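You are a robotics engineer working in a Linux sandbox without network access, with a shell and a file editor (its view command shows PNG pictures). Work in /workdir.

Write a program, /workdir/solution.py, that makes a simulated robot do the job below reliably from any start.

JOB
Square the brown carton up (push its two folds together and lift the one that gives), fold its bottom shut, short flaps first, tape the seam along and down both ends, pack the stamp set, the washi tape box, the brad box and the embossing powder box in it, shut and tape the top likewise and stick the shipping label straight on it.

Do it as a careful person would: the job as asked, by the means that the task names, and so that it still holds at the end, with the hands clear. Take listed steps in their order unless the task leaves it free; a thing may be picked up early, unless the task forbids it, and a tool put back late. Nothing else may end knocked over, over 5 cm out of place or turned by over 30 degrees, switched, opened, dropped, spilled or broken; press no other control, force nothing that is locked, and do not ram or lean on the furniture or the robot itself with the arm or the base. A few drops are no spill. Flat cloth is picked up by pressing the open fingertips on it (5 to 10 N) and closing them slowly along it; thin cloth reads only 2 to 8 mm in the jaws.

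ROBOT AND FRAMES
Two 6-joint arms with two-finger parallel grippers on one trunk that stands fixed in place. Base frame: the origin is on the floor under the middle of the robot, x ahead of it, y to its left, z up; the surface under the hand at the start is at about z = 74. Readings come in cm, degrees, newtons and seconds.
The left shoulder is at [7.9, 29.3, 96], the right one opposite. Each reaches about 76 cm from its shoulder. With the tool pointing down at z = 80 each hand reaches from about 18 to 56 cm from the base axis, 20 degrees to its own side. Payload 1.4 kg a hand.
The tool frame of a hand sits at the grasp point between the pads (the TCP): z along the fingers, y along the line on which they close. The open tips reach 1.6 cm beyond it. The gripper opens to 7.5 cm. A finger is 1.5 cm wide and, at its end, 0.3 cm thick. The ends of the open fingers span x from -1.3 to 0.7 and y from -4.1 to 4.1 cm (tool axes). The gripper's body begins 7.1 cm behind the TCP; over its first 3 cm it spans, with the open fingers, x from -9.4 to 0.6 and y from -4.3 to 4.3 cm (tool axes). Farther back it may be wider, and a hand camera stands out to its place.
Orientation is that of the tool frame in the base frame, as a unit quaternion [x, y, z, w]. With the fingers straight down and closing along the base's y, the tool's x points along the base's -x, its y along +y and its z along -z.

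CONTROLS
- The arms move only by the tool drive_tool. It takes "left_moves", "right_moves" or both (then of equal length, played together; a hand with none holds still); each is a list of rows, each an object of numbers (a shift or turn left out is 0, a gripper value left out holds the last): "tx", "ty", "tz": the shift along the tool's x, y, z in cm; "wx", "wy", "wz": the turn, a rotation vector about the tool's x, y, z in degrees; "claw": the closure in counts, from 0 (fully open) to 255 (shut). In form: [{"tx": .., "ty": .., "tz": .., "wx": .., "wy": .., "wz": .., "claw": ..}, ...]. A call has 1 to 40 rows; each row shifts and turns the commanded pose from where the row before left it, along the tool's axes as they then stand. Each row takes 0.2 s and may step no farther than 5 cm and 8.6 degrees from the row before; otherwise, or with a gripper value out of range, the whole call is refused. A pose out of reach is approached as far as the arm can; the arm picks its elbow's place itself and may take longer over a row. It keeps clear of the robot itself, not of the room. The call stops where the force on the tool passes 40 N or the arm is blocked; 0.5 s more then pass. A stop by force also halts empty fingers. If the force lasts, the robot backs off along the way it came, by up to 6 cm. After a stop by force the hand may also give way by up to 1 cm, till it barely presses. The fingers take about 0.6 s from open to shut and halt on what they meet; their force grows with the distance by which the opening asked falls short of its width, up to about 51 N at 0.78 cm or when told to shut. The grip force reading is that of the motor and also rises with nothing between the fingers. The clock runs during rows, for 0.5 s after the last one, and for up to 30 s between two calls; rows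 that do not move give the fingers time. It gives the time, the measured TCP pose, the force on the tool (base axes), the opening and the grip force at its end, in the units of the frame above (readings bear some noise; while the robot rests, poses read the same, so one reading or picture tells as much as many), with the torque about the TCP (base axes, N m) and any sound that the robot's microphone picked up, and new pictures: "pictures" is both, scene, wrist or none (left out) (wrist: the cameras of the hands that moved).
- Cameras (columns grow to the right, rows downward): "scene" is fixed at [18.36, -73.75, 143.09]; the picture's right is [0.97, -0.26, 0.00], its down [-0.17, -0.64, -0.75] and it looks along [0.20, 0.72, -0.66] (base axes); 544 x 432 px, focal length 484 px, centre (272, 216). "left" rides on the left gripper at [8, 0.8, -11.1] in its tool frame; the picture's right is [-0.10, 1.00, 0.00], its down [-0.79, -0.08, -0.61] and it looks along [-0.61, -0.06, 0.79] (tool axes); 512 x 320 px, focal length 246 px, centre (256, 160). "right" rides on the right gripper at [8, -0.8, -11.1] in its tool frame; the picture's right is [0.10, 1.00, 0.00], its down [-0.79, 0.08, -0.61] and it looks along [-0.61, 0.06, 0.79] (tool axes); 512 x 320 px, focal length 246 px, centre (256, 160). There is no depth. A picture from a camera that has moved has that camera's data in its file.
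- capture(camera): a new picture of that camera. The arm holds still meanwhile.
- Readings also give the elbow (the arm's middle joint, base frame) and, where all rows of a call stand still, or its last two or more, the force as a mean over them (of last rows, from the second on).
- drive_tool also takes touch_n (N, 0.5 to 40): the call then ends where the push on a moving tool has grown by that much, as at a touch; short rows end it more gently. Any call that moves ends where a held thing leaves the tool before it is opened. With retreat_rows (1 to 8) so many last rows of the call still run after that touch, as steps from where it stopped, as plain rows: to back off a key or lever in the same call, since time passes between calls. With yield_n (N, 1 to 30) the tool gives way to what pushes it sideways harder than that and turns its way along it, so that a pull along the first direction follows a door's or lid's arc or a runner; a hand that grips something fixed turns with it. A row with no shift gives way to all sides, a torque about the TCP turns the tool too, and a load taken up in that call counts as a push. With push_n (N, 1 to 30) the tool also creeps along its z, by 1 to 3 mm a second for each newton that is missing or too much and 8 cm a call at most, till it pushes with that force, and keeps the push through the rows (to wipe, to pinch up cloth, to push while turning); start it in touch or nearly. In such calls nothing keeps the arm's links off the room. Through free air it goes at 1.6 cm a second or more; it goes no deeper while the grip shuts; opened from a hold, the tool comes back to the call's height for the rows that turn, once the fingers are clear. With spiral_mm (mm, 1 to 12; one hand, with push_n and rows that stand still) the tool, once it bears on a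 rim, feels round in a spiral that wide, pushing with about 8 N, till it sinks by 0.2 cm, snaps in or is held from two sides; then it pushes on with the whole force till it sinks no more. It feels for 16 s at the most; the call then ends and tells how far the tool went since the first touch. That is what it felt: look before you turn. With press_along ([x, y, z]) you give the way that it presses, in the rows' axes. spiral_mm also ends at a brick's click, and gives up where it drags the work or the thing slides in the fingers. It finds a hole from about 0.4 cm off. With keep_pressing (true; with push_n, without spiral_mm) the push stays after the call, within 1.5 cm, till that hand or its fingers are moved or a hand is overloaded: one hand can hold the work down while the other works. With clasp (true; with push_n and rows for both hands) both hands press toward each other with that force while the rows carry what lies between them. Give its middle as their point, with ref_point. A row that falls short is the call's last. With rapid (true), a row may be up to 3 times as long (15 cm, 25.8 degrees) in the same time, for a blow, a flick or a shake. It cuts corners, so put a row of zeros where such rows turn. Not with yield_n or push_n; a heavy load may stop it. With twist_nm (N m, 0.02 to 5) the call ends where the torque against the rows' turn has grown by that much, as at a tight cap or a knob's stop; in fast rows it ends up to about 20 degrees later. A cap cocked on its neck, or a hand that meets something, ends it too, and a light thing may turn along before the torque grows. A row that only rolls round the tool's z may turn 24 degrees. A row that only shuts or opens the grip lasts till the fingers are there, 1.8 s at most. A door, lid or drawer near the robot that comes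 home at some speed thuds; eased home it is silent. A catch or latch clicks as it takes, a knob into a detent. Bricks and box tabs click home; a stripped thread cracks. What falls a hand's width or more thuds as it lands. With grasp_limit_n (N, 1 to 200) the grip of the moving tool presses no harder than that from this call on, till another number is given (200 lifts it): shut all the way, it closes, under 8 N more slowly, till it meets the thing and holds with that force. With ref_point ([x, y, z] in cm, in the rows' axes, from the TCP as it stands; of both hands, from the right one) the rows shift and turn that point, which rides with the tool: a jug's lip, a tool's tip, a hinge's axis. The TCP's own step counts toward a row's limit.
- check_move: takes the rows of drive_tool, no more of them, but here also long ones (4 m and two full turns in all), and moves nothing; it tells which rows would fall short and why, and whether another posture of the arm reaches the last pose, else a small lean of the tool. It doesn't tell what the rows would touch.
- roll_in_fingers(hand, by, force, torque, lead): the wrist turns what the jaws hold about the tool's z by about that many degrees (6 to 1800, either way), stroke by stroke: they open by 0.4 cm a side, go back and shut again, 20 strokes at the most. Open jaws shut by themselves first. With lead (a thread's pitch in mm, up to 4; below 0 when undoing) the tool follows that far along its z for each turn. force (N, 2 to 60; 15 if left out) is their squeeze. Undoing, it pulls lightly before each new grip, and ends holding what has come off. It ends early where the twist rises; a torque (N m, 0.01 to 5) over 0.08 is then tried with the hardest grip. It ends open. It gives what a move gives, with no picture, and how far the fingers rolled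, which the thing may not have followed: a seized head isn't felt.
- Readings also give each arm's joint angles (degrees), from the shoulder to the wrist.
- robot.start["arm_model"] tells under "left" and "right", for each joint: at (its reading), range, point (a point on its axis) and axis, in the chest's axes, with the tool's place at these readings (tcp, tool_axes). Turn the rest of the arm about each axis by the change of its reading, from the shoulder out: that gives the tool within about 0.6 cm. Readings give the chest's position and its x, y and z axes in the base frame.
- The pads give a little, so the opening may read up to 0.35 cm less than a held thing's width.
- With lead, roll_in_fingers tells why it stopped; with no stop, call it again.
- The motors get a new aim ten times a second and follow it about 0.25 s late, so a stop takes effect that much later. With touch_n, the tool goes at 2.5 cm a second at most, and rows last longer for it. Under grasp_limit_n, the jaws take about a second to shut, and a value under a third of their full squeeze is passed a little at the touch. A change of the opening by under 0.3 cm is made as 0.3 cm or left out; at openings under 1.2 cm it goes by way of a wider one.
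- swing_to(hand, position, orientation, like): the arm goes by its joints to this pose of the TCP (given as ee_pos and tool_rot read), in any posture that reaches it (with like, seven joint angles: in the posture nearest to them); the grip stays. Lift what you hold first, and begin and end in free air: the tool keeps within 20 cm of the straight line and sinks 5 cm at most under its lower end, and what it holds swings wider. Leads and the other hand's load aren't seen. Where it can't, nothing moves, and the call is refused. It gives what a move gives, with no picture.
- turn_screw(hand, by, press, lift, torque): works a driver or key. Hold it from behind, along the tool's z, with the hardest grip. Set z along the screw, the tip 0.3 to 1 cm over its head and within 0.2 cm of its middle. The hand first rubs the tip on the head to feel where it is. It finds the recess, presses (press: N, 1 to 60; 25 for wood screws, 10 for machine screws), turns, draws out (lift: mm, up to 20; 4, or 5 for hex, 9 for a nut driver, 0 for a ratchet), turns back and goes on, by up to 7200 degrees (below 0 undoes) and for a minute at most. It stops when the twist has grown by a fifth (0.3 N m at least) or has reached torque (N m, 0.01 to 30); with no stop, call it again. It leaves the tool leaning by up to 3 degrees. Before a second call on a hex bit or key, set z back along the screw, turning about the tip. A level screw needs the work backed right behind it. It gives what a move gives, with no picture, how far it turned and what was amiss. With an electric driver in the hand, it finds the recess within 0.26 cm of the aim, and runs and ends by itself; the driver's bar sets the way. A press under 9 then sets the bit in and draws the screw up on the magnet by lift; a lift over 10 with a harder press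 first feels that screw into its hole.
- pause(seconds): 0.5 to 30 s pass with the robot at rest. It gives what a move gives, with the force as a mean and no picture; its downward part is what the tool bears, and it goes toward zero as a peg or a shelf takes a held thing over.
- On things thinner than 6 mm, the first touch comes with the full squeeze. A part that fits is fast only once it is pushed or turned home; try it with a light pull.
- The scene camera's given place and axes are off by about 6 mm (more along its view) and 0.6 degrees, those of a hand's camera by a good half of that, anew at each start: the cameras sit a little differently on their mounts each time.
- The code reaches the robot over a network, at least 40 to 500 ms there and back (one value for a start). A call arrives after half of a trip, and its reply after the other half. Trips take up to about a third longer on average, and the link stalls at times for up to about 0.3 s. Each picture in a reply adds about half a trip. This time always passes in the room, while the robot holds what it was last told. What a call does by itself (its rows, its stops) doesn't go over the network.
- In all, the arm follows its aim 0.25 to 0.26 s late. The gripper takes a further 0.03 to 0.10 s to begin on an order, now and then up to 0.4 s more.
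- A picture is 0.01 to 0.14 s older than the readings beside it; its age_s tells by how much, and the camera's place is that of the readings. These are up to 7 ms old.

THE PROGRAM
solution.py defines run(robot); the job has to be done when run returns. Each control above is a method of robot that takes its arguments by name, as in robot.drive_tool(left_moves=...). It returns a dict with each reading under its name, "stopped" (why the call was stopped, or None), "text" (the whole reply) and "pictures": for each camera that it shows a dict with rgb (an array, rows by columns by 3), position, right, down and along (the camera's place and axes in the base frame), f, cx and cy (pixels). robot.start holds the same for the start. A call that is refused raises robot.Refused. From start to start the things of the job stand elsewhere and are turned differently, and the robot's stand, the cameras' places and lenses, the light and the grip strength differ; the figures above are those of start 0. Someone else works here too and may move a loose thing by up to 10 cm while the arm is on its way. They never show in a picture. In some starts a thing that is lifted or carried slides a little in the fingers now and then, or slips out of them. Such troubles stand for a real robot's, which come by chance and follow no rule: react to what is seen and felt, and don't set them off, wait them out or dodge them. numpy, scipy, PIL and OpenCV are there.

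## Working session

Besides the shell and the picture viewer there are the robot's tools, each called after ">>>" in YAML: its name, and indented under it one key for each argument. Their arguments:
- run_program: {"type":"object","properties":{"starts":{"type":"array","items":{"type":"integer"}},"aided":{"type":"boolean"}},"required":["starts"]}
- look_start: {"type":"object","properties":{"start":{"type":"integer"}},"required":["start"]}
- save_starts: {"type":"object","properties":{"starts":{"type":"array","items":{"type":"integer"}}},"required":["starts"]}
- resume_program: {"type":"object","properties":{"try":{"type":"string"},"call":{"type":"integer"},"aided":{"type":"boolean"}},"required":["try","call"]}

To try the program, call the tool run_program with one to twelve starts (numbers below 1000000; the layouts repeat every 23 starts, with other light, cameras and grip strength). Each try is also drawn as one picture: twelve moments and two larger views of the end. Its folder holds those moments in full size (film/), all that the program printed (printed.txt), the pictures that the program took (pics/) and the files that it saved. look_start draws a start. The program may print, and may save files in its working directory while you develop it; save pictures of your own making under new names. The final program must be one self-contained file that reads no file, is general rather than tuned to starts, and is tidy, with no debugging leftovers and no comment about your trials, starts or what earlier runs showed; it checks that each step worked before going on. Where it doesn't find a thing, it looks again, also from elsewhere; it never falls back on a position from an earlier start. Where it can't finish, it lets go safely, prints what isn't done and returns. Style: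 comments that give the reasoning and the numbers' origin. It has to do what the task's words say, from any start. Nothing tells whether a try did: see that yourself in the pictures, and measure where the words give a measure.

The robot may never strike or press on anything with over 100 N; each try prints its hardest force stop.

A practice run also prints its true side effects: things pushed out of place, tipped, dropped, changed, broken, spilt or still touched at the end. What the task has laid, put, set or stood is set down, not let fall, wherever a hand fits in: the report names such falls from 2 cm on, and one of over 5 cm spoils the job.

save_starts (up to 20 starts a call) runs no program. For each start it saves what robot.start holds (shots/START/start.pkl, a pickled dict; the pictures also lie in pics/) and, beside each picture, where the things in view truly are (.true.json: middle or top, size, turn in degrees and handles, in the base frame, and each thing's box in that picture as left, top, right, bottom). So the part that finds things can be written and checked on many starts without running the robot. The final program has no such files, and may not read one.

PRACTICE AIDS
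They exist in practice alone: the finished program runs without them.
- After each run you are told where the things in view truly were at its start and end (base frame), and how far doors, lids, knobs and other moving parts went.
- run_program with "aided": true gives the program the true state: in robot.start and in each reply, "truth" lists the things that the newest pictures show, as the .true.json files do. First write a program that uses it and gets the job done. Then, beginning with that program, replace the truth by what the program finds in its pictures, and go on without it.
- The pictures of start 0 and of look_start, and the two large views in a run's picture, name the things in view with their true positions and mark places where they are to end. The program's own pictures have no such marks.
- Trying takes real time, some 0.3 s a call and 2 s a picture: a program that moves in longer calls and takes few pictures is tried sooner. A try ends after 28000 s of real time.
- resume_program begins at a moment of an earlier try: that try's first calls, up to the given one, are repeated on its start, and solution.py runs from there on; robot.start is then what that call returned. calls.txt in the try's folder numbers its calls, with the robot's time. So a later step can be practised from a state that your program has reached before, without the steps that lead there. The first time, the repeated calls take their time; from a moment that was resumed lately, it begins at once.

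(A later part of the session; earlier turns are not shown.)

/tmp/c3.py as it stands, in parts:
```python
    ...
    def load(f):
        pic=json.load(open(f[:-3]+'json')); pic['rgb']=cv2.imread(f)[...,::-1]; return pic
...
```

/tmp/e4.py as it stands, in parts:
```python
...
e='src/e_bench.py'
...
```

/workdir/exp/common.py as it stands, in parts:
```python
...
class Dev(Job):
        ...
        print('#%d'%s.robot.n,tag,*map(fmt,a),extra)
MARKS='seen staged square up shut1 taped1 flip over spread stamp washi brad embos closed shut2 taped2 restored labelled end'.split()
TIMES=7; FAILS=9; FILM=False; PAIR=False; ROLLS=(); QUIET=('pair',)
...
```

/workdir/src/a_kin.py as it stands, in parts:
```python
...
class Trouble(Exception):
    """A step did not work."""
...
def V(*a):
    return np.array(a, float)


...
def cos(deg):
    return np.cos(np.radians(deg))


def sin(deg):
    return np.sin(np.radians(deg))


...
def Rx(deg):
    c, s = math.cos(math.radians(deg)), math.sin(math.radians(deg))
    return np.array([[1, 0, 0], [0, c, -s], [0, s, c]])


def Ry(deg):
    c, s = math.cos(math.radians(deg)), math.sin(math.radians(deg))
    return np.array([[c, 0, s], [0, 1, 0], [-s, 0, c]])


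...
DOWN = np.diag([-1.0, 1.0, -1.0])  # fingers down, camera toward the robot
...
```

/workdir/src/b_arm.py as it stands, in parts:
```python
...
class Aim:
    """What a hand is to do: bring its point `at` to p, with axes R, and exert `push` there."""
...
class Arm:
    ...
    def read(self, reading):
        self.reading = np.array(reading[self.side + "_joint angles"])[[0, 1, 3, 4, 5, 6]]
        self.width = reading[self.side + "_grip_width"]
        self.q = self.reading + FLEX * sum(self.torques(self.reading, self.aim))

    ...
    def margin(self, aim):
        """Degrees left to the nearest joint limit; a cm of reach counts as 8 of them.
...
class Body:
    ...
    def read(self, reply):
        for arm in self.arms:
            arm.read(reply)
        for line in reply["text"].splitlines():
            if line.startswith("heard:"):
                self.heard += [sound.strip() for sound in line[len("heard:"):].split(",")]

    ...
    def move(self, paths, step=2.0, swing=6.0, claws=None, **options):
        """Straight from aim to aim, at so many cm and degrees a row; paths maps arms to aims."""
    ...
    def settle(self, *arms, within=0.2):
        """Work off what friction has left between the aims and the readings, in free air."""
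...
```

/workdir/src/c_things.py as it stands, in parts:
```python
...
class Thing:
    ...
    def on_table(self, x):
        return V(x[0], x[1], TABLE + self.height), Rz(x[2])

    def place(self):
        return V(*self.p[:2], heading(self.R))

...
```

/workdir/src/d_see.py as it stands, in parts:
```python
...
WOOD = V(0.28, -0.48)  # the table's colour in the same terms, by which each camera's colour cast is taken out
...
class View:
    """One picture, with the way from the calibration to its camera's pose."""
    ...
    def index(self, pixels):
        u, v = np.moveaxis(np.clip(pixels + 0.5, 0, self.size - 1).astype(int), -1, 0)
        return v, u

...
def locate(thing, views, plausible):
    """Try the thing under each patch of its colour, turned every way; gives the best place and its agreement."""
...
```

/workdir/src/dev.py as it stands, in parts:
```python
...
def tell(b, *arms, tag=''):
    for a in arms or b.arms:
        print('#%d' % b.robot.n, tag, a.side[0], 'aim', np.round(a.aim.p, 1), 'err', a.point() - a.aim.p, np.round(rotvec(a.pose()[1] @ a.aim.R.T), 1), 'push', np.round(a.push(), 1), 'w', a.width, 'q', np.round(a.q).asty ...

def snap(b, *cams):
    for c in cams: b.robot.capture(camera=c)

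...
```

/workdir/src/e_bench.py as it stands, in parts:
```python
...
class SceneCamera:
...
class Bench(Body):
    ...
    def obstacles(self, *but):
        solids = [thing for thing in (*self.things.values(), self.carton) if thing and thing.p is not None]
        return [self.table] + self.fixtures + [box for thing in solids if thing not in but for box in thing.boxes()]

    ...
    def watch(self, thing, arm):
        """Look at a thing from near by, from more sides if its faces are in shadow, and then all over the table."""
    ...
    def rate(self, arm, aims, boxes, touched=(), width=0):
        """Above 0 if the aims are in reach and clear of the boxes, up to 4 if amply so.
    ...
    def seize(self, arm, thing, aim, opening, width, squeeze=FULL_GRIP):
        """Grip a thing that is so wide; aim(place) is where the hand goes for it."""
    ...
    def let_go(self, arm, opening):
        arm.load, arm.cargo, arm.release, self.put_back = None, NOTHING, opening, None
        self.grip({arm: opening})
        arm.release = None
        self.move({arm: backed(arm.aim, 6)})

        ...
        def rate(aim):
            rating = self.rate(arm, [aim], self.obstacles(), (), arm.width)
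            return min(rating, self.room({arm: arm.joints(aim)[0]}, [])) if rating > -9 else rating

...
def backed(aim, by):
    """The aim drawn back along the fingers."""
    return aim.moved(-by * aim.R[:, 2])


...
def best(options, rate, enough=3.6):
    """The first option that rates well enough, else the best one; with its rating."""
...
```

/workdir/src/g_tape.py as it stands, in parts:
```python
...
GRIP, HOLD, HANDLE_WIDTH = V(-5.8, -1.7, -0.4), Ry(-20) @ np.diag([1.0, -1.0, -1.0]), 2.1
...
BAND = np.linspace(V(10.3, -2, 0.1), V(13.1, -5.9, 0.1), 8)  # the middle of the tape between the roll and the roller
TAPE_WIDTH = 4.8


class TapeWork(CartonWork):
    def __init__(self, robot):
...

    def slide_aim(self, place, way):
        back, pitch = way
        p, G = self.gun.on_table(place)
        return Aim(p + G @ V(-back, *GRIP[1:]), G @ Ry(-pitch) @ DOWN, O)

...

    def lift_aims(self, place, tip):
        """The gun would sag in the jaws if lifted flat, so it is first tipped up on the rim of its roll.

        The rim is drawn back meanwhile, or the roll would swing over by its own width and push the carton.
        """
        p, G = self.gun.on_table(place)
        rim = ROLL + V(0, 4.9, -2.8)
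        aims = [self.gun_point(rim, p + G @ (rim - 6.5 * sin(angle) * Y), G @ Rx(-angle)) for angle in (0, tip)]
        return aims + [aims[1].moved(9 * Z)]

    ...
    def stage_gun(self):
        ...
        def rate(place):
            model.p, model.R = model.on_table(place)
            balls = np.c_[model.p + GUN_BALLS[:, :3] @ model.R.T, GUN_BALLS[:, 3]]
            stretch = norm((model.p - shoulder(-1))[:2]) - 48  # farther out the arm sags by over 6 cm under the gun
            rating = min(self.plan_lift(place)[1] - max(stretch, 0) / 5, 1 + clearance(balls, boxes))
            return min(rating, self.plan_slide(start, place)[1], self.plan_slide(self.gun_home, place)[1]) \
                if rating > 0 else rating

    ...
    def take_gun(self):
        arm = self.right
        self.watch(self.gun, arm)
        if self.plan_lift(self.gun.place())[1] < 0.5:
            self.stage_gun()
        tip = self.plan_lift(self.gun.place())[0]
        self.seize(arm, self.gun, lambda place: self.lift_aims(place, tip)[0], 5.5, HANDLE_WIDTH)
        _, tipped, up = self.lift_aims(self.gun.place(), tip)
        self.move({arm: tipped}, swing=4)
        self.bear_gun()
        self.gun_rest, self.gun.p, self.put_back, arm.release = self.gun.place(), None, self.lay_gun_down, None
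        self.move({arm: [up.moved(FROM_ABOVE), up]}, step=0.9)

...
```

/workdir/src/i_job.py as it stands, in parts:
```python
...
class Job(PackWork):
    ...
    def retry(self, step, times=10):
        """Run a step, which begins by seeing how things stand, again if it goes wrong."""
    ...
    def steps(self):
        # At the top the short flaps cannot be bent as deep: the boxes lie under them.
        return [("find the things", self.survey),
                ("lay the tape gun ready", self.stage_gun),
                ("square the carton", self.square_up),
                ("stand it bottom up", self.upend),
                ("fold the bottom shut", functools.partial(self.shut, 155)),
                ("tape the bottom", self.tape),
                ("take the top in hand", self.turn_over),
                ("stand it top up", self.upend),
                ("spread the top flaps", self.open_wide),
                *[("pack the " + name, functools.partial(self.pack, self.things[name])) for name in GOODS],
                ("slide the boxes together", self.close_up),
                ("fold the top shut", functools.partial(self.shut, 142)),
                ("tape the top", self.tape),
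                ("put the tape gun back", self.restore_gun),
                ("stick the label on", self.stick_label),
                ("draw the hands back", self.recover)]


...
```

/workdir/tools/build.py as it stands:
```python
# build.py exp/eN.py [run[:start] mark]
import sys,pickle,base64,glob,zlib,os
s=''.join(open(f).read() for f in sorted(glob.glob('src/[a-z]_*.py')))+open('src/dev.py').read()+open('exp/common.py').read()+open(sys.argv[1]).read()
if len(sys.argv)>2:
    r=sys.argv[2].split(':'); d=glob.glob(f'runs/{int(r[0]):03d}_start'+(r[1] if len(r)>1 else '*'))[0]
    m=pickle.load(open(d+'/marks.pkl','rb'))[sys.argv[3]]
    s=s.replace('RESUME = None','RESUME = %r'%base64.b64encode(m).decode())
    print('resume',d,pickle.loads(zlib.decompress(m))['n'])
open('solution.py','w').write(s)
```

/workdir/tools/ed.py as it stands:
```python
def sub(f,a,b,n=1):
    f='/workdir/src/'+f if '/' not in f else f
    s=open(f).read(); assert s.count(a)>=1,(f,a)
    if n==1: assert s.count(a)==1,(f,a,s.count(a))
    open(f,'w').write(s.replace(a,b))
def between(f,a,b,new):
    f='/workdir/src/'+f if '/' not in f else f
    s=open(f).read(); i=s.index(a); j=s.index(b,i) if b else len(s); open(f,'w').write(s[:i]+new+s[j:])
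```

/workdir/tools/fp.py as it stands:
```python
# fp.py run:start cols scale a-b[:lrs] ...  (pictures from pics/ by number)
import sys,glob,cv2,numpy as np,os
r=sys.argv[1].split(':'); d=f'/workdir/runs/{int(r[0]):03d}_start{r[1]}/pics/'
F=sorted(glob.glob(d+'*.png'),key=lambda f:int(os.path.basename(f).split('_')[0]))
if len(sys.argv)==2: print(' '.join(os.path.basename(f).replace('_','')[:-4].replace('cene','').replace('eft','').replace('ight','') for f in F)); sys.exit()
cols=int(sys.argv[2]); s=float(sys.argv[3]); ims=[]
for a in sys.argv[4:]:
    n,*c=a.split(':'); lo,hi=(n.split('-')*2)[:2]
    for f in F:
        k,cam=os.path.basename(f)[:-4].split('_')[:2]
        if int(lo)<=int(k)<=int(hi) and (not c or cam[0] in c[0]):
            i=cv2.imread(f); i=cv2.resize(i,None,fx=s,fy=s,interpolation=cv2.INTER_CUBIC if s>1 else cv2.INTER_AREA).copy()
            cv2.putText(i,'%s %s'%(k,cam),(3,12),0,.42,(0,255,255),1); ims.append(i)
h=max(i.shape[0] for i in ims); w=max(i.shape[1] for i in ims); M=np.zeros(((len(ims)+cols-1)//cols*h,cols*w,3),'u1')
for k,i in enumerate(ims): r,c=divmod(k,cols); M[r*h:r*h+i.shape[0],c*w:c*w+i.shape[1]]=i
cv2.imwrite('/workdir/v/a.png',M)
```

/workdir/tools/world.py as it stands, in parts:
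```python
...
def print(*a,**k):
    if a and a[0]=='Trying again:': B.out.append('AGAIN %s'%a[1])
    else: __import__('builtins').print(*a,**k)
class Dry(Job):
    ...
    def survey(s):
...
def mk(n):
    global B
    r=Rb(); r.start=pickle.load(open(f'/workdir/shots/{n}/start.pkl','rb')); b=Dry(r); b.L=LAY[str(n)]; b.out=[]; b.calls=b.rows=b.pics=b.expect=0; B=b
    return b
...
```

```bash
cd /workdir && cat > /tmp/g1.py <<'EOF'
import sys; sys.argv=['x']; __name__='m'
exec(open('/workdir/tools/world.py').read())
def view(run,n,cam):
    f=f'/workdir/runs/{run}/pics/{n:03d}_{cam}.png'; pic=json.load(open(f[:-3]+'json')); pic['rgb']=cv2.imread(f)[...,::-1]
    return View(pic,SceneCamera(),[])
b=mk(78%23); b.survey()
for run,n,cam in [('141_start78',361,'scene'),('141_start78',395,'right'),('141_start78',387,'right'),('141_start78',396,'scene'),('141_start78',415,'scene'),('141_start78',418,'right'),('141_start78',413,'scene')]+[('141_start77',n,c) for n,c in ((969,'right'),(970,'scene'),(975,'right'),(981,'right'),(987,'right'),(988,'scene'),(1005,'right'),(1006,'scene'))]:
    print(run,n,cam,locate(b.gun,[view(run,n,cam)],lambda s:True))
b.carton=None
for x0,name in ((V(52.4,-56.8,10),77),(V(50,-73,35),78)):
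  for pitch in (0,15,30,40,50):
    print(name,pitch,[ (back,round(b.right.margin(b.slide_aim(x0,(back,pitch))),1),round(b.rate(b.right,[b.slide_aim(x0,(back,pitch)),backed(b.slide_aim(x0,(back,pitch)),10)],[b.table]+b.fixtures,(),5),1)) for back in (7.5,10,12.5,14)])
EOF
export OMP_NUM_THREADS=1 OPENBLAS_NUM_THREADS=1; python /tmp/g1.py; python tools/fp.py 141:77 4 0.75 969-1006
```

```text
141_start78 361 scene (np.float64(1.875613088302116), array([ 49.06, -59.1 ,  23.87]))
141_start78 395 right (np.float64(0.9234146757756455), array([ 63.65, -81.1 ,  12.66]))
141_start78 387 right (0.0, None)
141_start78 396 scene (0.0, None)
141_start78 415 scene (0.0, None)
141_start78 418 right (0.0, None)
141_start78 413 scene (np.float64(1.8149285628390646), array([ 59.87, -80.63,  21.77]))
141_start77 969 right (np.float64(1.8306281750339257), array([ 49.96, -68.25,  21.99]))
141_start77 970 scene (np.float64(1.9566096262316817), array([ 51.2 , -66.74,  25.66]))
141_start77 975 right (np.float64(1.44254012631109), array([ 51.97, -68.5 ,  21.38]))
141_start77 981 right (np.float64(1.3989362304870447), array([ 51.25, -67.44,  17.63]))
141_start77 987 right (np.float64(1.4211767194694211), array([ 51.47, -67.72,  19.26]))
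141_start77 988 scene (np.float64(1.9455952214152237), array([ 51.23, -66.65,  25.55]))
141_start77 1005 right (np.float64(1.1959479946911233), array([ 51.91, -58.56,   6.67]))
141_start77 1006 scene (np.float64(1.901924522250523), array([ 52.46, -58.35,  10.9 ]))
77 0 [(7.5, 4.9, np.float64(-34.5)), (10, 19.1, np.float64(0.9)), (12.5, np.float64(30.9), np.float64(1.8)), (14, np.float64(33.5), np.float64(1.8))]
77 15 [(7.5, 40.0, np.float64(1.5)), (10, np.float64(46.2), np.float64(1.5)), (12.5, np.float64(48.8), np.float64(1.5)), (14, np.float64(50.1), np.float64(1.5))]
77 30 [(7.5, np.float64(62.5), np.float64(1.5)), (10, np.float64(63.9), np.float64(1.5)), (12.5, np.float64(63.4), np.float64(1.5)), (14, np.float64(62.9), np.float64(1.5))]
77 40 [(7.5, np.float64(56.6), np.float64(1.8)), (10, np.float64(55.5), np.float64(1.8)), (12.5, np.float64(54.3), np.float64(1.8)), (14, np.float64(53.6), np.float64(1.8))]
77 50 [(7.5, np.float64(48.1), np.float64(2.1)), (10, np.float64(46.6), np.float64(2.1)), (12.5, np.float64(45.1), np.float64(2.1)), (14, np.float64(44.2), np.float64(2.1))]
78 0 [(7.5, -77.2, -101.6), (10, -75.0, -99.4), (12.5, -73.5, -98.0), (14, -73.1, -97.5)]
78 15 [(7.5, -73.2, -97.6), (10, -73.0, -98.2), (12.5, -73.6, -99.6), (14, -74.4, -100.8)]
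78 30 [(7.5, -73.2, -99.9), (10, -75.2, -103.3), (12.5, -77.9, -107.5), (14, -80.0, -110.3)]
78 40 [(7.5, -75.8, -105.3), (10, -79.2, -110.5), (12.5, -83.5, -116.4), (14, -86.3, -120.3)]
78 50 [(7.5, -80.8, -114.3), (10, -85.9, -121.2), (12.5, -91.5, -128.6), (14, -95.3, -133.3)]
```

View /workdir/v/a.png

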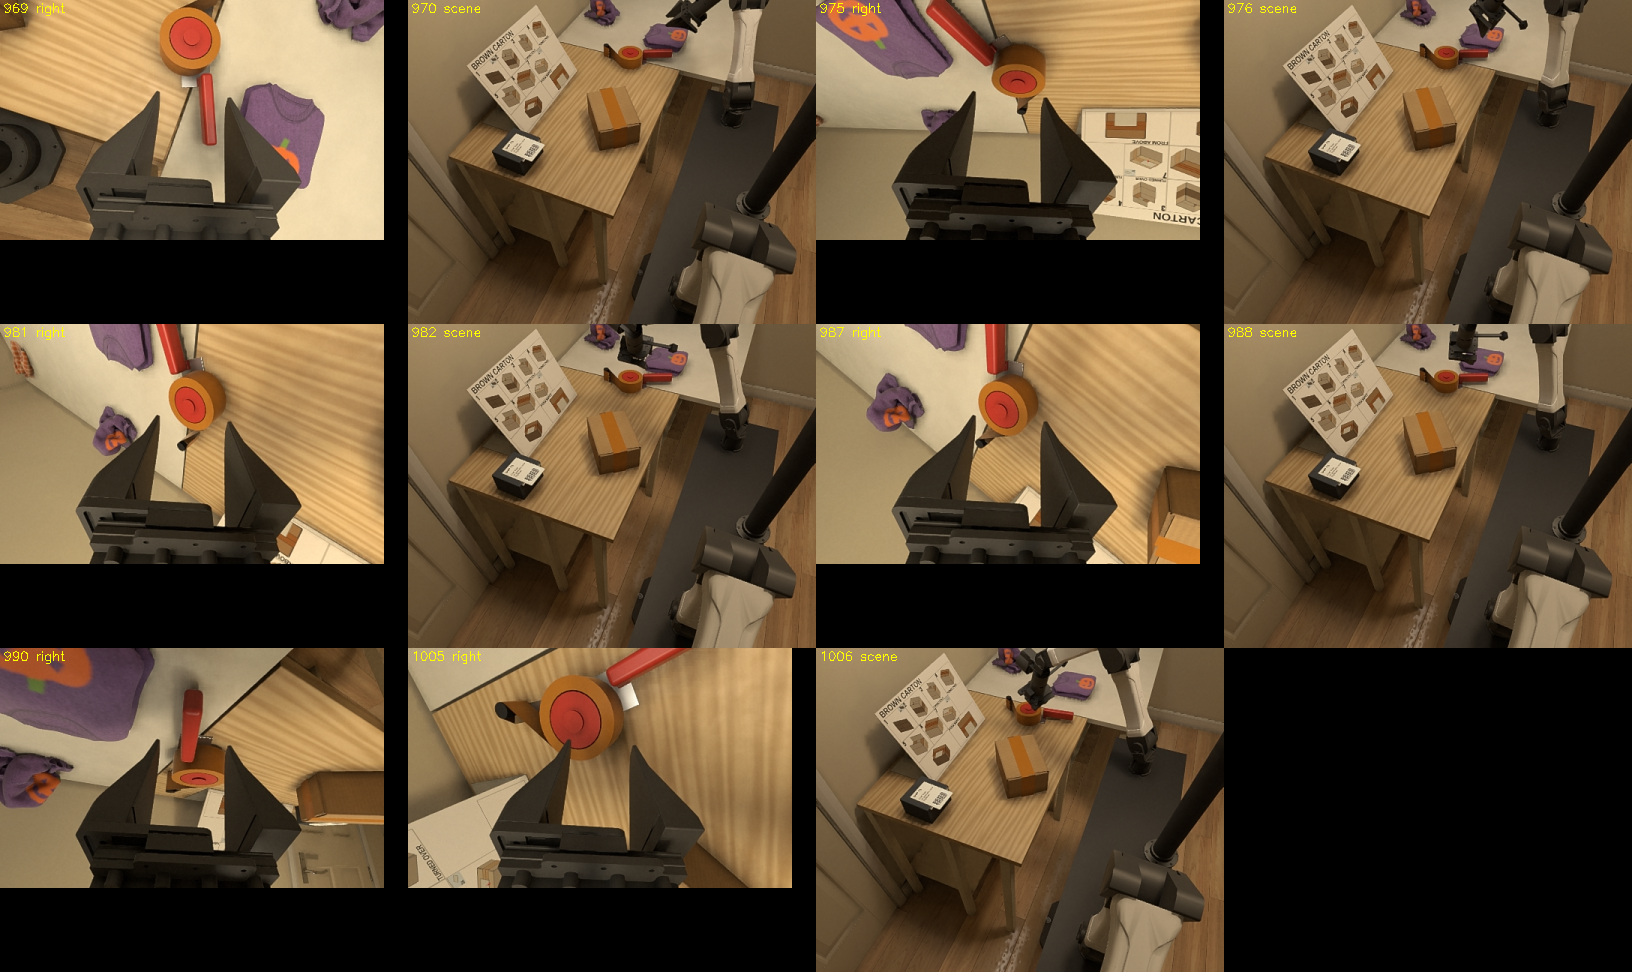

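```bash
cd /workdir && cat > /tmp/g2.py <<'EOF'
import glob,pickle,numpy as np,re
for d in sorted(glob.glob('/workdir/runs/131_*')+glob.glob('/workdir/runs/129_*')):
    L=pickle.load(open(d+'/log.pkl','rb')); txt=open(d+'/log.txt').read()
    marks={m[0]:int(m[1]) for m in re.findall(r'MARK (\w+) (\d+)',txt)}
    st=re.findall(r'stage \[(.*?)\] \[(.*?)\] (\S+)',txt)
    def at(a,b):
        r=[(*t['centre'][:2],t['yaw']) for e in L if marks.get(a,1e9)<=e['n']<=marks.get(b,-1) for t in e['truth'] or [] if t['name']=='red tape gun' and t['centre'][2]<77.1]
        return r
    A,B,C=at('square','shut1'),at('flip','shut2'),at('taped2','restored')
    if A and B and C:
        A,B,C=np.array(A[-1]),np.array(B[-1]),np.array(C[0]); c,s=np.cos(np.radians(A[2])),np.sin(np.radians(A[2])); R=np.array([[c,s,0],[-s,c,0],[0,0,1]])
        print(d[-11:],st[0] if st else '',len(st),A,np.round(R@(B-A),1),np.round(R@(C-B),1))
EOF
python /tmp/g2.py; for s in 75 79 81 83 84 86; do echo "$s: $(grep swing_to runs/141_start$s/calls.txt | awk '{printf "%s(%s) ",$1,$2}')"; done
```

```text
129_start25 ('36.9 -46.9 10.3', '37.2 -53.5 20.3', '3.0') 1 [ 37.8 -53.1  21. ] [ 1.2 -0.6 -1. ] [ 0.1 -0.6 -1. ]
129_start34 ('52.0 -51.6 9.6', '52.8 -58.7 29.6', '2.6') 1 [ 53.5 -58.1  31. ] [-0.4 -0.8 -1. ] [-0.4 -0.6 -2. ]
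129_start37 ('47.7 -57.1 9.8', '48.0 -63.7 19.8', '2.8') 1 [ 47.8 -62.9  20. ] [ 0.  -0.9 -1. ] [-0.1 -0.6 -1. ]
129_start39 ('48.0 -51.9 10.7', '48.3 -58.5 20.7', '2.7') 1 [ 47.8 -57.9  21. ] [-0.1 -1.1 -1. ] [ 0.7 -1.6 -3. ]
129_start42 ('47.1 -52.2 10.1', '47.4 -58.8 20.1', '2.9') 1 [ 47.8 -58.1  21. ] [ 0.6 -1.4 -1. ] [ 0.3 -0.9 -1. ]
129_start45 ('52.7 -41.8 10.8', '53.7 -49.2 35.8', '2.8') 2 [ 53.4 -48.7  36. ] [ 0.9 -0.  -3. ] [-1.3 -0.3 -1. ]
131_start43 ('51.2 -41.9 9.7', '52.1 -49.3 34.7', '3.4') 1 [ 53.2 -48.2  35. ] [-0.8 -1.4 -3. ] [-0.1 -0.8 -1. ]
131_start49 ('37.1 -41.8 10.0', '37.8 -49.0 30.0', '3.0') 1 [ 37.9 -48.4  30. ] [ 0.2 -0.7 -1. ] [-0.1 -0.1 -1. ]
131_start52 ('42.6 -37.0 9.9', '43.6 -44.3 34.9', '3.0') 1 [ 43.1 -43.4  36. ] [-0.1 -0.6 -2. ] [-0.2 -0.8 -2. ]
131_start53 ('47.7 -52.4 10.5', '48.3 -59.2 25.5', '3.3') 1 [ 47.7 -58.4  26. ] [-0.2 -0.8 -1. ] [ 0.2 -1.1 -1. ]
131_start56 ('47.8 -42.1 10.8', '48.3 -49.0 25.8', '2.7') 1 [ 47.9 -48.1  26. ] [ 0.4 -1.3  0. ] [ 0.4 -1.2 -1. ]
131_start57 ('53.0 -51.8 10.0', '49.5 -58.7 25.0', '3.2') 1 [ 49.  -58.2  25. ] [-0.2 -0.5 -1. ] [ 0.1 -0.5 -3. ]
131_start58 ('42.3 -52.0 9.8', '42.6 -58.6 19.8', '4.0') 1 [ 42.7 -57.7  20. ] [ 0.1 -1.1 -3. ] [ 0.2 -0.5 -2. ]
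131_start59 ('41.9 -42.4 10.0', '42.4 -49.3 25.0', '3.3') 1 [ 43.  -48.1  26. ] [ 0.7 -0.7 -1. ] [ 0.4 -0.3  0. ]
131_start60 ('47.5 -57.4 10.2', '47.8 -64.0 20.2', '2.8') 1 [ 47.8 -62.9  21. ] [ 0.2 -0.7 -2. ] [-0.2 -0.8 -1. ]
131_start61 ('51.6 -36.7 10.2', '52.6 -44.0 35.2', '3.0') 1 [ 53.2 -43.6  36. ] [-0.2 -0.7  0. ] [ 0.3 -0.3 -1. ]
131_start62 ('48.0 -51.8 10.2', '48.3 -58.3 20.2', '2.6') 1 [ 47.6 -57.8  21. ] [ 0.  -0.4 -1. ] [ 0.5 -0.3  0. ]
75: 606(1181.5) 607(1182.4) 
79: 393(785.5) 394(786.3) 
81: 395(798.6) 396(799.4) 
83: 816(1694.3) 817(1695.3) 
84: 309(650.0) 312(654.3) 826(1595.7) 829(1600.1) 
86: 
```

```bash
cd /workdir && sed -n 296,322p runs/141_start84/calls.txt | tr '\n' ';'; echo; sed -n 808,826p runs/141_start83/calls.txt | tr '\n' ';'; echo;  python tools/fp.py 141:83 | tr ' ' '\n' | tail -50 | tr '\n' ' '; echo; python tools/fp.py 141:84 | tr ' ' '\n' | sed -n 85,125p | tr '\n' ' '; python tools/fp.py 141:83 4 0.75 810-814 850-880
```

```text
296 607.3 s drive_tool;297 609.4 s drive_tool;298 611.4 s drive_tool;299 613.7 s drive_tool;300 616.9 s drive_tool;301 619.4 s drive_tool;302 621.9 s drive_tool;303 628.5 s drive_tool;304 632.0 s drive_tool;305 636.9 s drive_tool;306 645.4 s drive_tool;307 648.3 s drive_tool;308 649.2 s drive_tool;309 650.0 s swing_to;310 651.5 s drive_tool;311 653.4 s drive_tool;312 654.3 s swing_to;313 656.1 s drive_tool;314 658.6 s drive_tool;315 662.4 s drive_tool;316 663.5 s drive_tool;317 664.7 s drive_tool;318 668.9 s drive_tool;319 671.6 s drive_tool;320 671.7 s capture;321 677.5 s drive_tool;322 677.6 s capture;
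808 1661.6 s drive_tool;809 1664.3 s drive_tool;810 1666.9 s drive_tool;811 1673.7 s drive_tool;812 1677.2 s drive_tool;813 1683.9 s drive_tool;814 1692.5 s drive_tool;815 1693.5 s drive_tool;816 1694.3 s swing_to;817 1695.3 s swing_to;818 1696.6 s drive_tool;819 1698.1 s drive_tool;820 1703.5 s drive_tool;821 1707.6 s drive_tool;822 1707.8 s capture;823 1711.5 s drive_tool;824 1711.7 s capture;825 1716.3 s drive_tool;826 1716.5 s capture;
721s 723s 724l 725r 735l 737r 738s 741s 742l 743r 775l 777r 778s 781s 782l 783r 793l 795r 796s 799r 800s 802r 816l 818l 819s 821s 822l 823r 860l 862r 864l 866r 867s 870r 871s 873r 887r 888s 891r 892s 895l 896s 898l 905r 907s 908l 909r 926r 927s 929r 
311s 312l 313r 355l 357r 359l 361r 362s 365s 366l 367r 376l 378r 379s 382s 383l 384r 392l 394r 395s 398s 399l 400r 410l 412r 413s 415s 416l 417r 422l 424r 425s 428l 429s 432l 448l 449s 452l 467l 468s 472r 
```

View /workdir/v/a.png

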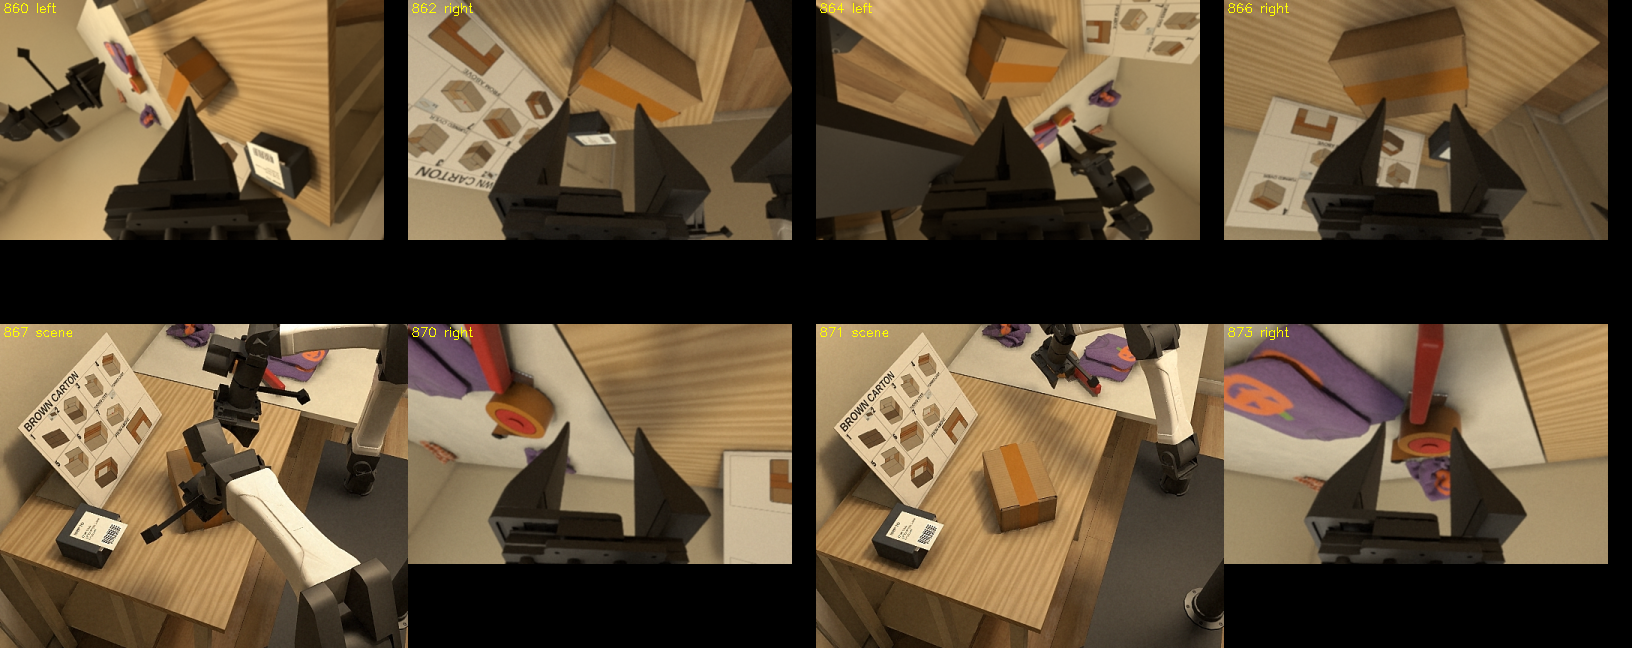

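```bash
cd /workdir && cat > /tmp/l1.py <<'EOF'
import glob,pickle,numpy as np,re
for d in sorted(glob.glob('/workdir/runs/131_*')+glob.glob('/workdir/runs/129_*')):
    L=pickle.load(open(d+'/log.pkl','rb')); txt=open(d+'/log.txt').read()
    if 'MARK labelled' not in txt: continue
    marks={m[0]:int(m[1]) for m in re.findall(r'MARK (\w+) (\d+)',txt)}
    T={}; seq=[]; n0=int(re.findall(r'#(\d+) peeled',txt)[-1])
    for e in L:
        for t in e['truth'] or []:
            T[t['name']]=t
            if e['n']>marks['restored'] and t['name']=='brown carton' and t['yaw'] not in seq: seq.append(t['yaw'])
    tail=txt[txt.index('MARK restored'):]
    print(d[-11:],'err',T['shipping label']['yaw']-T['brown carton']['yaw']+90,seq,re.findall(r'label (\[.*?\] \S+)',tail),re.findall(r'watch C\((\S+) \S+ \S+ \[.*?\] true\((\S+)\)',tail)[:1])
EOF
python /tmp/l1.py; python tools/fp.py 141:75 | tr ' ' '\n' | tail -16 | tr '\n' ' '; python tools/fp.py 141:82 | tr ' ' '\n' | tail -16 | tr '\n' ' '
```

```text
129_start24 err 0.0 [-56.0] ['[-2.2 -0.1 -4.8] 0.85', '[-0.6 0.5 -0.1] 1'] [('42.4,-22.7,34.7', '41.8,-22.3,79.0,34.4')]
129_start25 err 1.0 [-53.0] ['[0.0 0.0 0.0] 0', '[0.0 0.0 0.0] 0', '[0.0 0.0 0.0] 0', '[-0.1 -0.1 -0.5] 1'] [('42.6,-25.2,37.9', '43.5,-24.9,79.0,37.2')]
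129_start28 err -1.0 [-55.0] ['[-4.9 0.9 -5.5] 0.7', '[-2.3 -0.7 -0.1] 1'] [('42.9,-22.7,36.3', '42.5,-22.4,79.0,35.0')]
129_start30 err 0.0 [-57.0] ['[-2.9 0.1 -4.3] 0.49', '[-1.6 0.8 0.1] 0.9'] [('41.9,-21.8,33.5', '42.3,-21.3,79.0,33.4')]
129_start33 err -1.0 [-53.0] ['[1.1 0.1 -2.0] 0.93', '[-0.4 0.3 -0.2] 0.99'] [('42.2,-22.8,37.3', '42.4,-22.1,79.0,37.2')]
129_start34 err 1.0 [-58.0] ['[-3.2 0.2 -3.9] 0.63', '[0.0 -0.1 -0.0] 1'] [('41.8,-22.1,32.7', '42.3,-21.8,79.0,32.0')]
129_start37 err 3.0 [-54.0, -56.0] ['[-0.1 0.1 -2.5] 0.9', '[3.0 0.2 -0.5] 1'] [('45.0,-21.5,34.8', '45.0,-20.8,79.0,34.2')]
129_start39 err 0.0 [-55.0] ['[-1.6 0.6 -3.8] 0.76', '[-0.2 -1.1 -0.6] 1'] [('42.3,-22.5,35.1', '42.4,-22.4,79.0,34.6')]
129_start41 err -1.0 [-56.0] ['[0.0 0.0 0.0] 0', '[-3.9 -0.1 -3.8] 0.76', '[-1.1 -0.0 0.1] 0.99'] [('43.0,-23.1,34.4', '42.7,-22.2,79.0,34.2')]
129_start42 err 0.0 [-55.0] ['[-1.5 0.3 -3.5] 0.8', '[0.2 0.1 0.1] 0.99'] [('43.2,-23.2,34.8', '43.5,-22.7,79.0,34.6')]
129_start45 err 0.0 [-54.0] ['[1.4 -0.3 -1.0] 0.9', '[-0.2 -0.0 -0.2] 0.99'] [('42.9,-23.5,37.4', '42.8,-22.9,79.0,36.4')]
131_start43 err 0.0 [-57.0] ['[-0.0 0.3 -2.0] 0.9', '[0.4 0.0 0.3] 1'] [('44.3,-21.0,33.3', '45.4,-20.6,79.0,33.4')]
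131_start49 err 1.0 [-51.0] ['[0.0 0.0 0.0] 0', '[0.0 0.0 0.0] 0', '[0.0 0.0 0.0] 0', '[0.2 -0.5 -0.4] 1'] [('44.7,-19.8,39.9', '45.3,-19.7,79.0,39.0')]
131_start52 err 2.0 [-60.0, -61.0] ['[-3.5 0.6 -4.0] 0.46', '[1.5 -1.3 0.3] 0.99'] [('41.5,-20.9,29.2', '41.1,-19.9,79.0,29.5')]
131_start53 err -1.0 [-56.0] ['[-5.6 0.3 -6.8] 0.46', '[-1.1 -0.8 0.1] 1'] [('44.7,-20.6,34.6', '44.5,-20.1,79.0,33.8')]
131_start56 err -1.0 [-53.0] ['[-1.4 0.3 -6.4] 0.55', '[-0.3 -1.1 -0.4] 1'] [('42.7,-23.3,37.1', '42.7,-22.6,79.0,36.8')]
131_start57 err 0.0 [-45.0] ['[-1.8 0.1 -3.6] 0.48', '[-0.1 0.0 -0.0] 1'] [('45.2,-22.1,45.0', '44.5,-21.8,79.0,44.6')]
131_start58 err 0.0 [-54.0, -53.0] ['[-6.4 0.4 -7.7] 0.41', '[0.7 -0.2 -0.0] 0.99'] [('42.8,-23.2,36.2', '43.0,-22.7,79.0,36.4')]
131_start59 err 1.0 [-56.0] ['[0.0 0.0 0.0] 0', '[0.0 0.0 0.0] 0', '[0.0 0.0 0.0] 0', '[-0.5 -0.4 0.9] 0.72'] [('42.3,-23.7,35.9', '42.6,-23.4,79.0,34.2')]
131_start60 err 2.0 [-54.0] ['[-2.2 0.2 -4.5] 0.84', '[1.2 -0.5 -0.1] 1'] [('42.2,-22.6,36.4', '42.3,-22.0,79.0,36.4')]
131_start61 err 1.0 [-54.0] ['[-0.1 0.4 -2.9] 0.58', '[0.9 -0.5 0.0] 1'] [('44.2,-21.1,36.2', '45.2,-21.1,79.0,35.8')]
131_start62 err -2.0 [-56.0] ['[-2.1 0.5 -3.1] 0.75', '[-1.3 0.2 -0.4] 1'] [('41.7,-21.9,34.2', '41.5,-21.6,79.0,34.2')]
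885s 887r 898r 899s 902r 903s 906l 907s 909l 916r 918s 919l 920r 936r 937s 939r 932s 934r 946r 947s 950r 951s 954l 955s 957l 967s 969s 970l 971r 987r 988s 990r 
```

```bash
cd /workdir && python tools/fp.py 141:75 4 0.8 907-939
```

```text
(no output)
```

View /workdir/v/a.png

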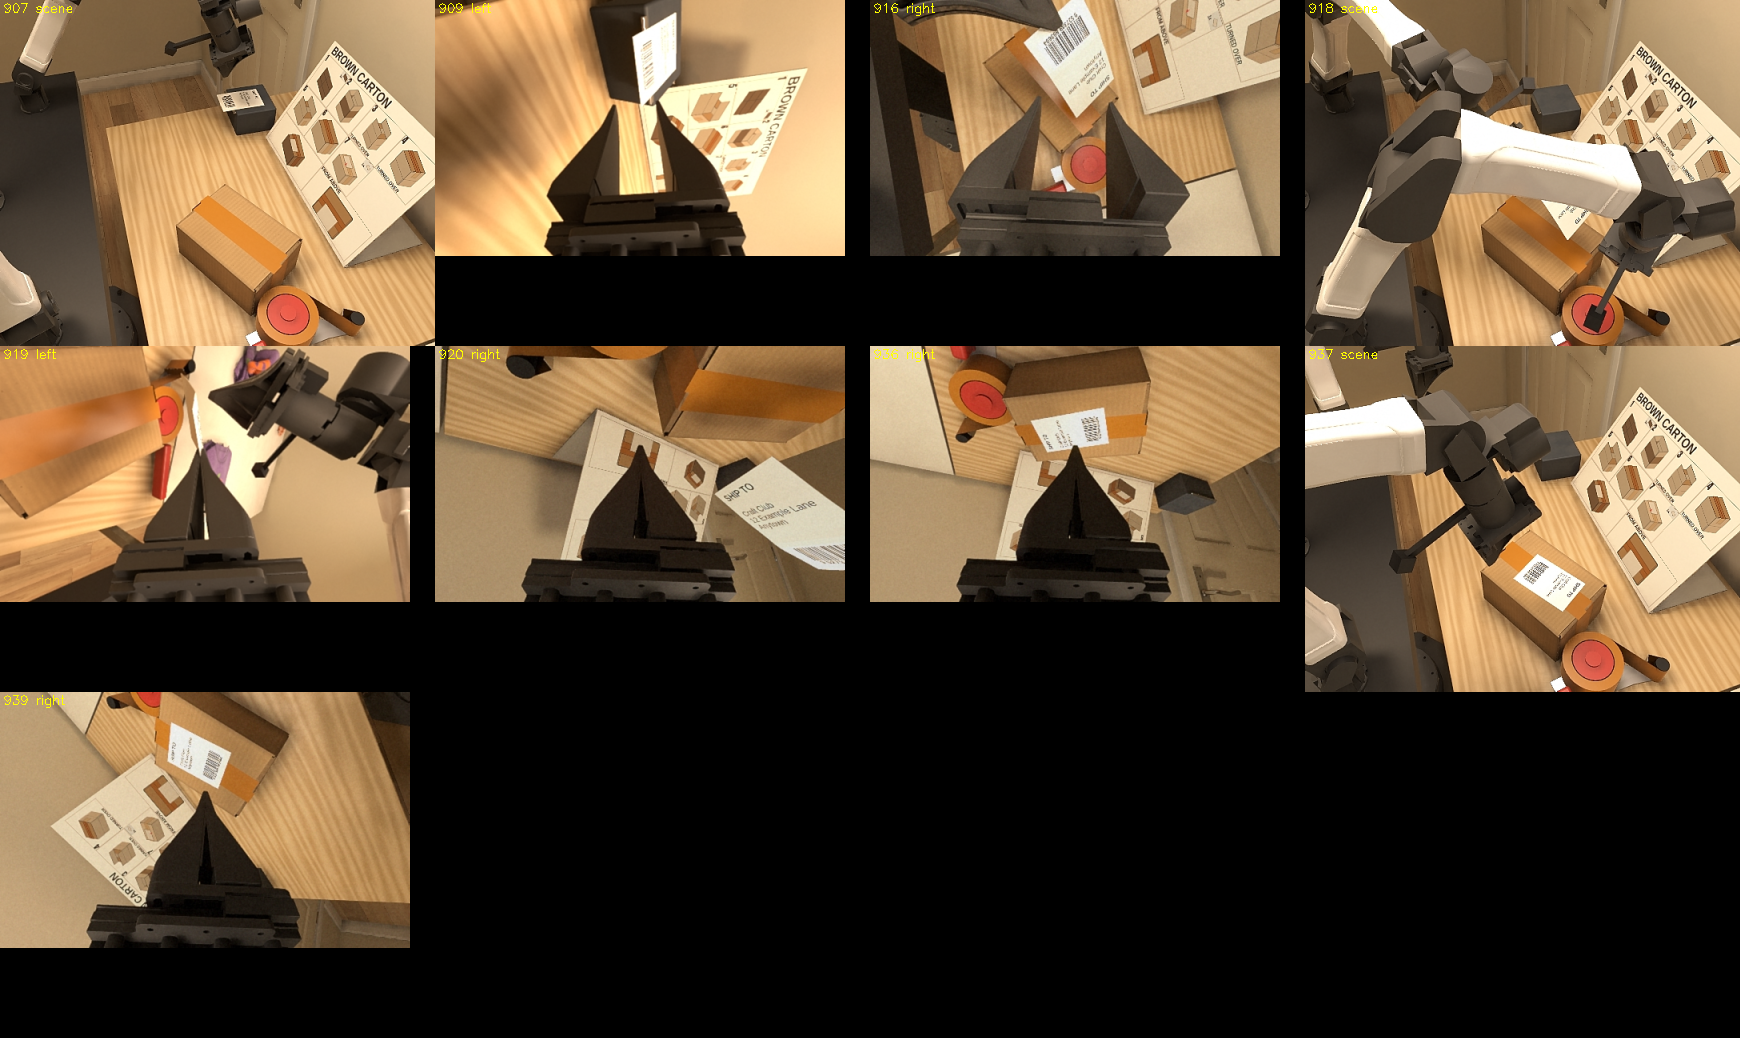

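```bash
cd /workdir && cp -r src bak/src_141 && cat > /tmp/e2.py <<'EOF'
exec(open('tools/ed.py').read())
f='src/g_tape.py'
between(f,'    def slide_aim(self, place, way):','    def lift_aims(self','''    def slide_aim(self, place, way, share=0.0):
        """The fingers on the handle. Leaning outward, they reach 8 cm farther; they straighten up along the slide."""
        back, pitch, lean = way[0], way[1], way[2] * (1 - share)
        p, G = self.gun.on_table(place)
        return Aim(p + G @ V(-back, *GRIP[1:]) + 1.9 * sin(lean) * Z, G @ Rx(-lean) @ Ry(-pitch) @ DOWN, O)

    def plan_slide(self, start, goal, leans=(0,)):
        def rate(way):
            aims = [self.slide_aim(start, way), self.slide_aim(goal, way, 1)]
            aims += [backed(aim, 10) for aim in aims]
            return self.rate(self.right, aims, self.obstacles(self.gun)[1:], (), 5) - way[2] / 14

        return best(itertools.product((7.5, 10, 12.5), (0, 15, -10, 30), leans), rate, 3)

    def slide_gun(self, goal):
        arm, start = self.right, self.gun.place()
        way, rating = self.plan_slide(start, goal, LEANS)
        self.note("slide", way, rating)
        if rating < -0.5:
            raise Trouble("the tape gun is out of reach")
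        self.seize(arm, self.gun, lambda place: self.slide_aim(place, way), 5.5, HANDLE_WIDTH + sin(way[2]))
        self.move({arm: [self.slide_aim(start + share * (goal - start), way, share) for share in (0.33, 0.67, 1)]}, 1, 3)
        self.settle(arm, within=0.6)
        self.gun.p, self.gun.R = self.gun.on_table(goal)
        self.let_go(arm, 5)
        self.watch(self.gun, arm)

''')
sub(f,'self.plan_slide(start, place)[1], self.plan_slide(self.gun_home, place)[1])','self.plan_slide(start, place, LEANS)[1], self.plan_slide(self.gun_home, place)[1])')
sub(f,'''TAPE_WIDTH = 4.8
''','''TAPE_WIDTH = 4.8
LEANS = (0, 12, 25)  # degrees off upright at which the handle can be taken, with the lower fingertip clear of the table
CREEP = V(0, -0.8, -1.3)  # cm and degrees by which the gun creeps on its rim as it is tipped up and laid down again
''')
sub(f,'''        self.gun_rest, self.gun.p, self.put_back, arm.release = self.gun.place(), None, self.lay_gun_down, None
''','''        self.gun_rest, self.gun.p = self.gun.place() - CREEP, None
        self.put_back, arm.release = self.lay_gun_down, None
''')
sub('src/i_job.py','''                ("put the tape gun back", self.restore_gun),
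                ("stick the label on", self.stick_label),
''','''                ("stick the label on", self.stick_label),
                ("put the tape gun back", self.restore_gun),  # last, since its roll may nudge the carton
''')
sub('exp/common.py','taped2 restored labelled end','taped2 labelled restored end')
EOF
cat tools/ed.py; python /tmp/e2.py; sed -n 42,75p src/g_tape.py; grep -n "MARKS" tools/*.py | head -3
cat > exp/s2.py <<'EOF'
FAILS=1; TIMES=2
def gun(b):
    snap(b,'scene','right'); t=b.robot.truth['red tape gun']; print('   gun',t['centre'],t['yaw'],t.get('tilt'),'model',b.gun.place(),'F',b.robot.last['right_contact_force'])
_note=Dev.note
def note(s,tag,*a):
    _note(s,tag,*a)
    if tag in ('reach','seize'): tell(s,s.right,tag=tag); gun(s)
Dev.note=note
def main(b):
    global LEANS
    b.missed=getattr(b,'missed',{})
    for o in (*b.arms,b.scene): o.tints=[WOOD]*3001
    b.watch(b.gun,b.right); home=b.gun.place(); gun(b)
    for lean,shift in ((0,V(0,-6,0)),(25,V(0,6,0)),(0,V(0,-6,0)),(12,V(0,6,0))):
        LEANS=(lean,); way,r=b.plan_slide(b.gun.place(),b.gun.place()+shift,LEANS); print('lean',lean,way,r)
        b.retry(lambda: b.slide_gun(home+shift*(lean==0)),2); gun(b)
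EOF
python tools/build.py exp/s2.py 131:59 staged
```

```text
def sub(f,a,b,n=1):
    f='/workdir/src/'+f if '/' not in f else f
    s=open(f).read(); assert s.count(a)>=1,(f,a)
    if n==1: assert s.count(a)==1,(f,a,s.count(a))
    open(f,'w').write(s.replace(a,b))
def between(f,a,b,new):
    f='/workdir/src/'+f if '/' not in f else f
    s=open(f).read(); i=s.index(a); j=s.index(b,i) if b else len(s); open(f,'w').write(s[:i]+new+s[j:])
        self.right.load, self.right.cargo = self.held_gun()

    # ------------------------------------------------------- the gun on the table

    def slide_aim(self, place, way, share=0.0):
        """The fingers on the handle. Leaning outward, they reach 8 cm farther; they straighten up along the slide."""
        back, pitch, lean = way[0], way[1], way[2] * (1 - share)
        p, G = self.gun.on_table(place)
        return Aim(p + G @ V(-back, *GRIP[1:]) + 1.9 * sin(lean) * Z, G @ Rx(-lean) @ Ry(-pitch) @ DOWN, O)

    def plan_slide(self, start, goal, leans=(0,)):
        def rate(way):
            aims = [self.slide_aim(start, way), self.slide_aim(goal, way, 1)]
            aims += [backed(aim, 10) for aim in aims]
            return self.rate(self.right, aims, self.obstacles(self.gun)[1:], (), 5) - way[2] / 14

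        return best(itertools.product((7.5, 10, 12.5), (0, 15, -10, 30), leans), rate, 3)

    def slide_gun(self, goal):
        arm, start = self.right, self.gun.place()
        way, rating = self.plan_slide(start, goal, LEANS)
        self.note("slide", way, rating)
        if rating < -0.5:
            raise Trouble("the tape gun is out of reach")
        self.seize(arm, self.gun, lambda place: self.slide_aim(place, way), 5.5, HANDLE_WIDTH + sin(way[2]))
        self.move({arm: [self.slide_aim(start + share * (goal - start), way, share) for share in (0.33, 0.67, 1)]}, 1, 3)
        self.settle(arm, within=0.6)
        self.gun.p, self.gun.R = self.gun.on_table(goal)
        self.let_go(arm, 5)
        self.watch(self.gun, arm)

    def lift_aims(self, place, tip):
        """The gun would sag in the jaws if lifted flat, so it is first tipped up on the rim of its roll.

tools/world.py:85:    for name,(_,step) in zip(MARKS,b.steps()):
resume runs/131_start59 70
```

>>> resume_program:
  try: "131_start59"
  call: 70
  aided: true

```text
start 59: the program ran to its end; ended at 181 s after 64 calls; force stops 0; side effects: tape gun was pushed out of place; picture: runs/142_start59/film.png
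truly, at the start (base frame, cm): brown carton middle [36.8, -6.3, 74.2], turned -91.0 degrees; stamp set middle [31.6, 10.8, 75.5], turned -42.0 degrees; brown carton inside top [32.6, -6.2, 81.3], turned -91.0 degrees; washi tape box middle [28.4, 20.3, 75.9], turned 1.0 degrees; brad box middle [46.5, 8.0, 75.2], turned 86.0 degrees; embossing powder box middle [46.3, 18.0, 75.7], turned 12.0 degrees; shipping label middle [56.2, 17.2, 81.5], turned -87.0 degrees; brown carton left bottom flap middle [28.9, -3.1, 74.8], turned to 0.0 degrees (shut 90.0, open 0.0); brown carton front bottom flap middle [28.4, -6.1, 74.2], turned to 0.0 degrees (shut 90.0, open 0.0); brown carton left wall middle [36.9, -3.3, 74.8], turned to 2.0 degrees (shut 90.0, open 0.0); brown carton back bottom flap middle [28.1, -20.1, 75.1], turned to 0.0 degrees (shut 90.0, open 0.0); brown carton back wall middle [36.5, -20.3, 75.1], turned to 178.0 degrees (shut 90.0, open 0.0); brown carton left top flap middle [44.9, -3.5, 74.8], turned to 0.0 degrees (shut 90.0, open 0.0); brown carton front top flap middle [45.2, -6.5, 74.2], turned to 0.0 degrees (shut 90.0, open 0.0); brown carton back top flap middle [44.8, -20.5, 75.1], turned to 0.0 degrees (shut 90.0, open 0.0); label feeder middle [58.8, 17.3, 77.7], turned -87.0 degrees
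truly, at the end (base frame, cm): brown carton middle [36.8, -6.3, 74.2], turned -91.0 degrees; stamp set middle [31.6, 10.8, 75.5], turned -42.0 degrees; brown carton inside top [32.6, -6.2, 81.3], turned -91.0 degrees; washi tape box middle [28.4, 20.3, 75.9], turned 1.0 degrees; brad box middle [46.5, 8.0, 75.2], turned 86.0 degrees; embossing powder box middle [46.3, 18.0, 75.7], turned 12.0 degrees; shipping label middle [56.2, 17.2, 81.5], turned -87.0 degrees; red tape gun middle [44.2, -53.9, 76.9], turned 18.0 degrees; folded purple t-shirt middle [34.2, -71.8, 75.0], turned -91.0 degrees; folded purple t-shirt middle [33.6, -72.4, 77.0], turned -88.0 degrees; brown carton right wall middle [36.4, -23.3, 74.4], turned to 2.0 degrees (shut 90.0, open 0.0); brown carton back wall middle [36.5, -20.3, 75.1], turned to 178.0 degrees (shut 90.0, open 0.0); brown carton back top flap middle [44.8, -20.5, 75.1], turned to 0.0 degrees (shut 90.0, open 0.0); brown carton back bottom flap middle [28.1, -20.1, 75.1], turned to 0.0 degrees (shut 90.0, open 0.0); purple t-shirt middle [71.4, -81.9, 77.2], its own corners (two of the hem, then the upper outer ends) [[62.4, -84.4, 74.4], [70.8, -85.6, 74.1], [78.8, -89.0, 74.3], [67.7, -73.2, 74.8]], the middle of its top edge [79.3, -77.5, 75.0], 22% lying open
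truly, parts that move: brown carton left bottom flap turns from 90 (shut) to 0 (open) degrees: 0 at the start, 0 to 0 on the way, 0 at the end; brown carton front bottom flap turns from 90 (shut) to 0 (open) degrees: 0 at the start, 0 to 0 on the way, 0 at the end; brown carton left wall turns from 90 (shut) to 0 (open) degrees: 2 at the start, 2 to 2 on the way, 2 at the end; brown carton back bottom flap turns from 90 (shut) to 0 (open) degrees: 0 at the start, 0 to 0 on the way, 0 at the end; brown carton back wall turns from 90 (shut) to 0 (open) degrees: 178 at the start, 178 to 178 on the way, 178 at the end; brown carton left top flap turns from 90 (shut) to 0 (open) degrees: 0 at the start, 0 to 0 on the way, 0 at the end; brown carton front top flap turns from 90 (shut) to 0 (open) degrees: 0 at the start, 0 to 0 on the way, 0 at the end; brown carton back top flap turns from 90 (shut) to 0 (open) degrees: 0 at the start, 0 to 0 on the way, 0 at the end
recover in square # 113
FAILED 2 ize
    raise Trouble("missed the " + thing.name)
<run_path>.Trouble: missed the tape gun
```

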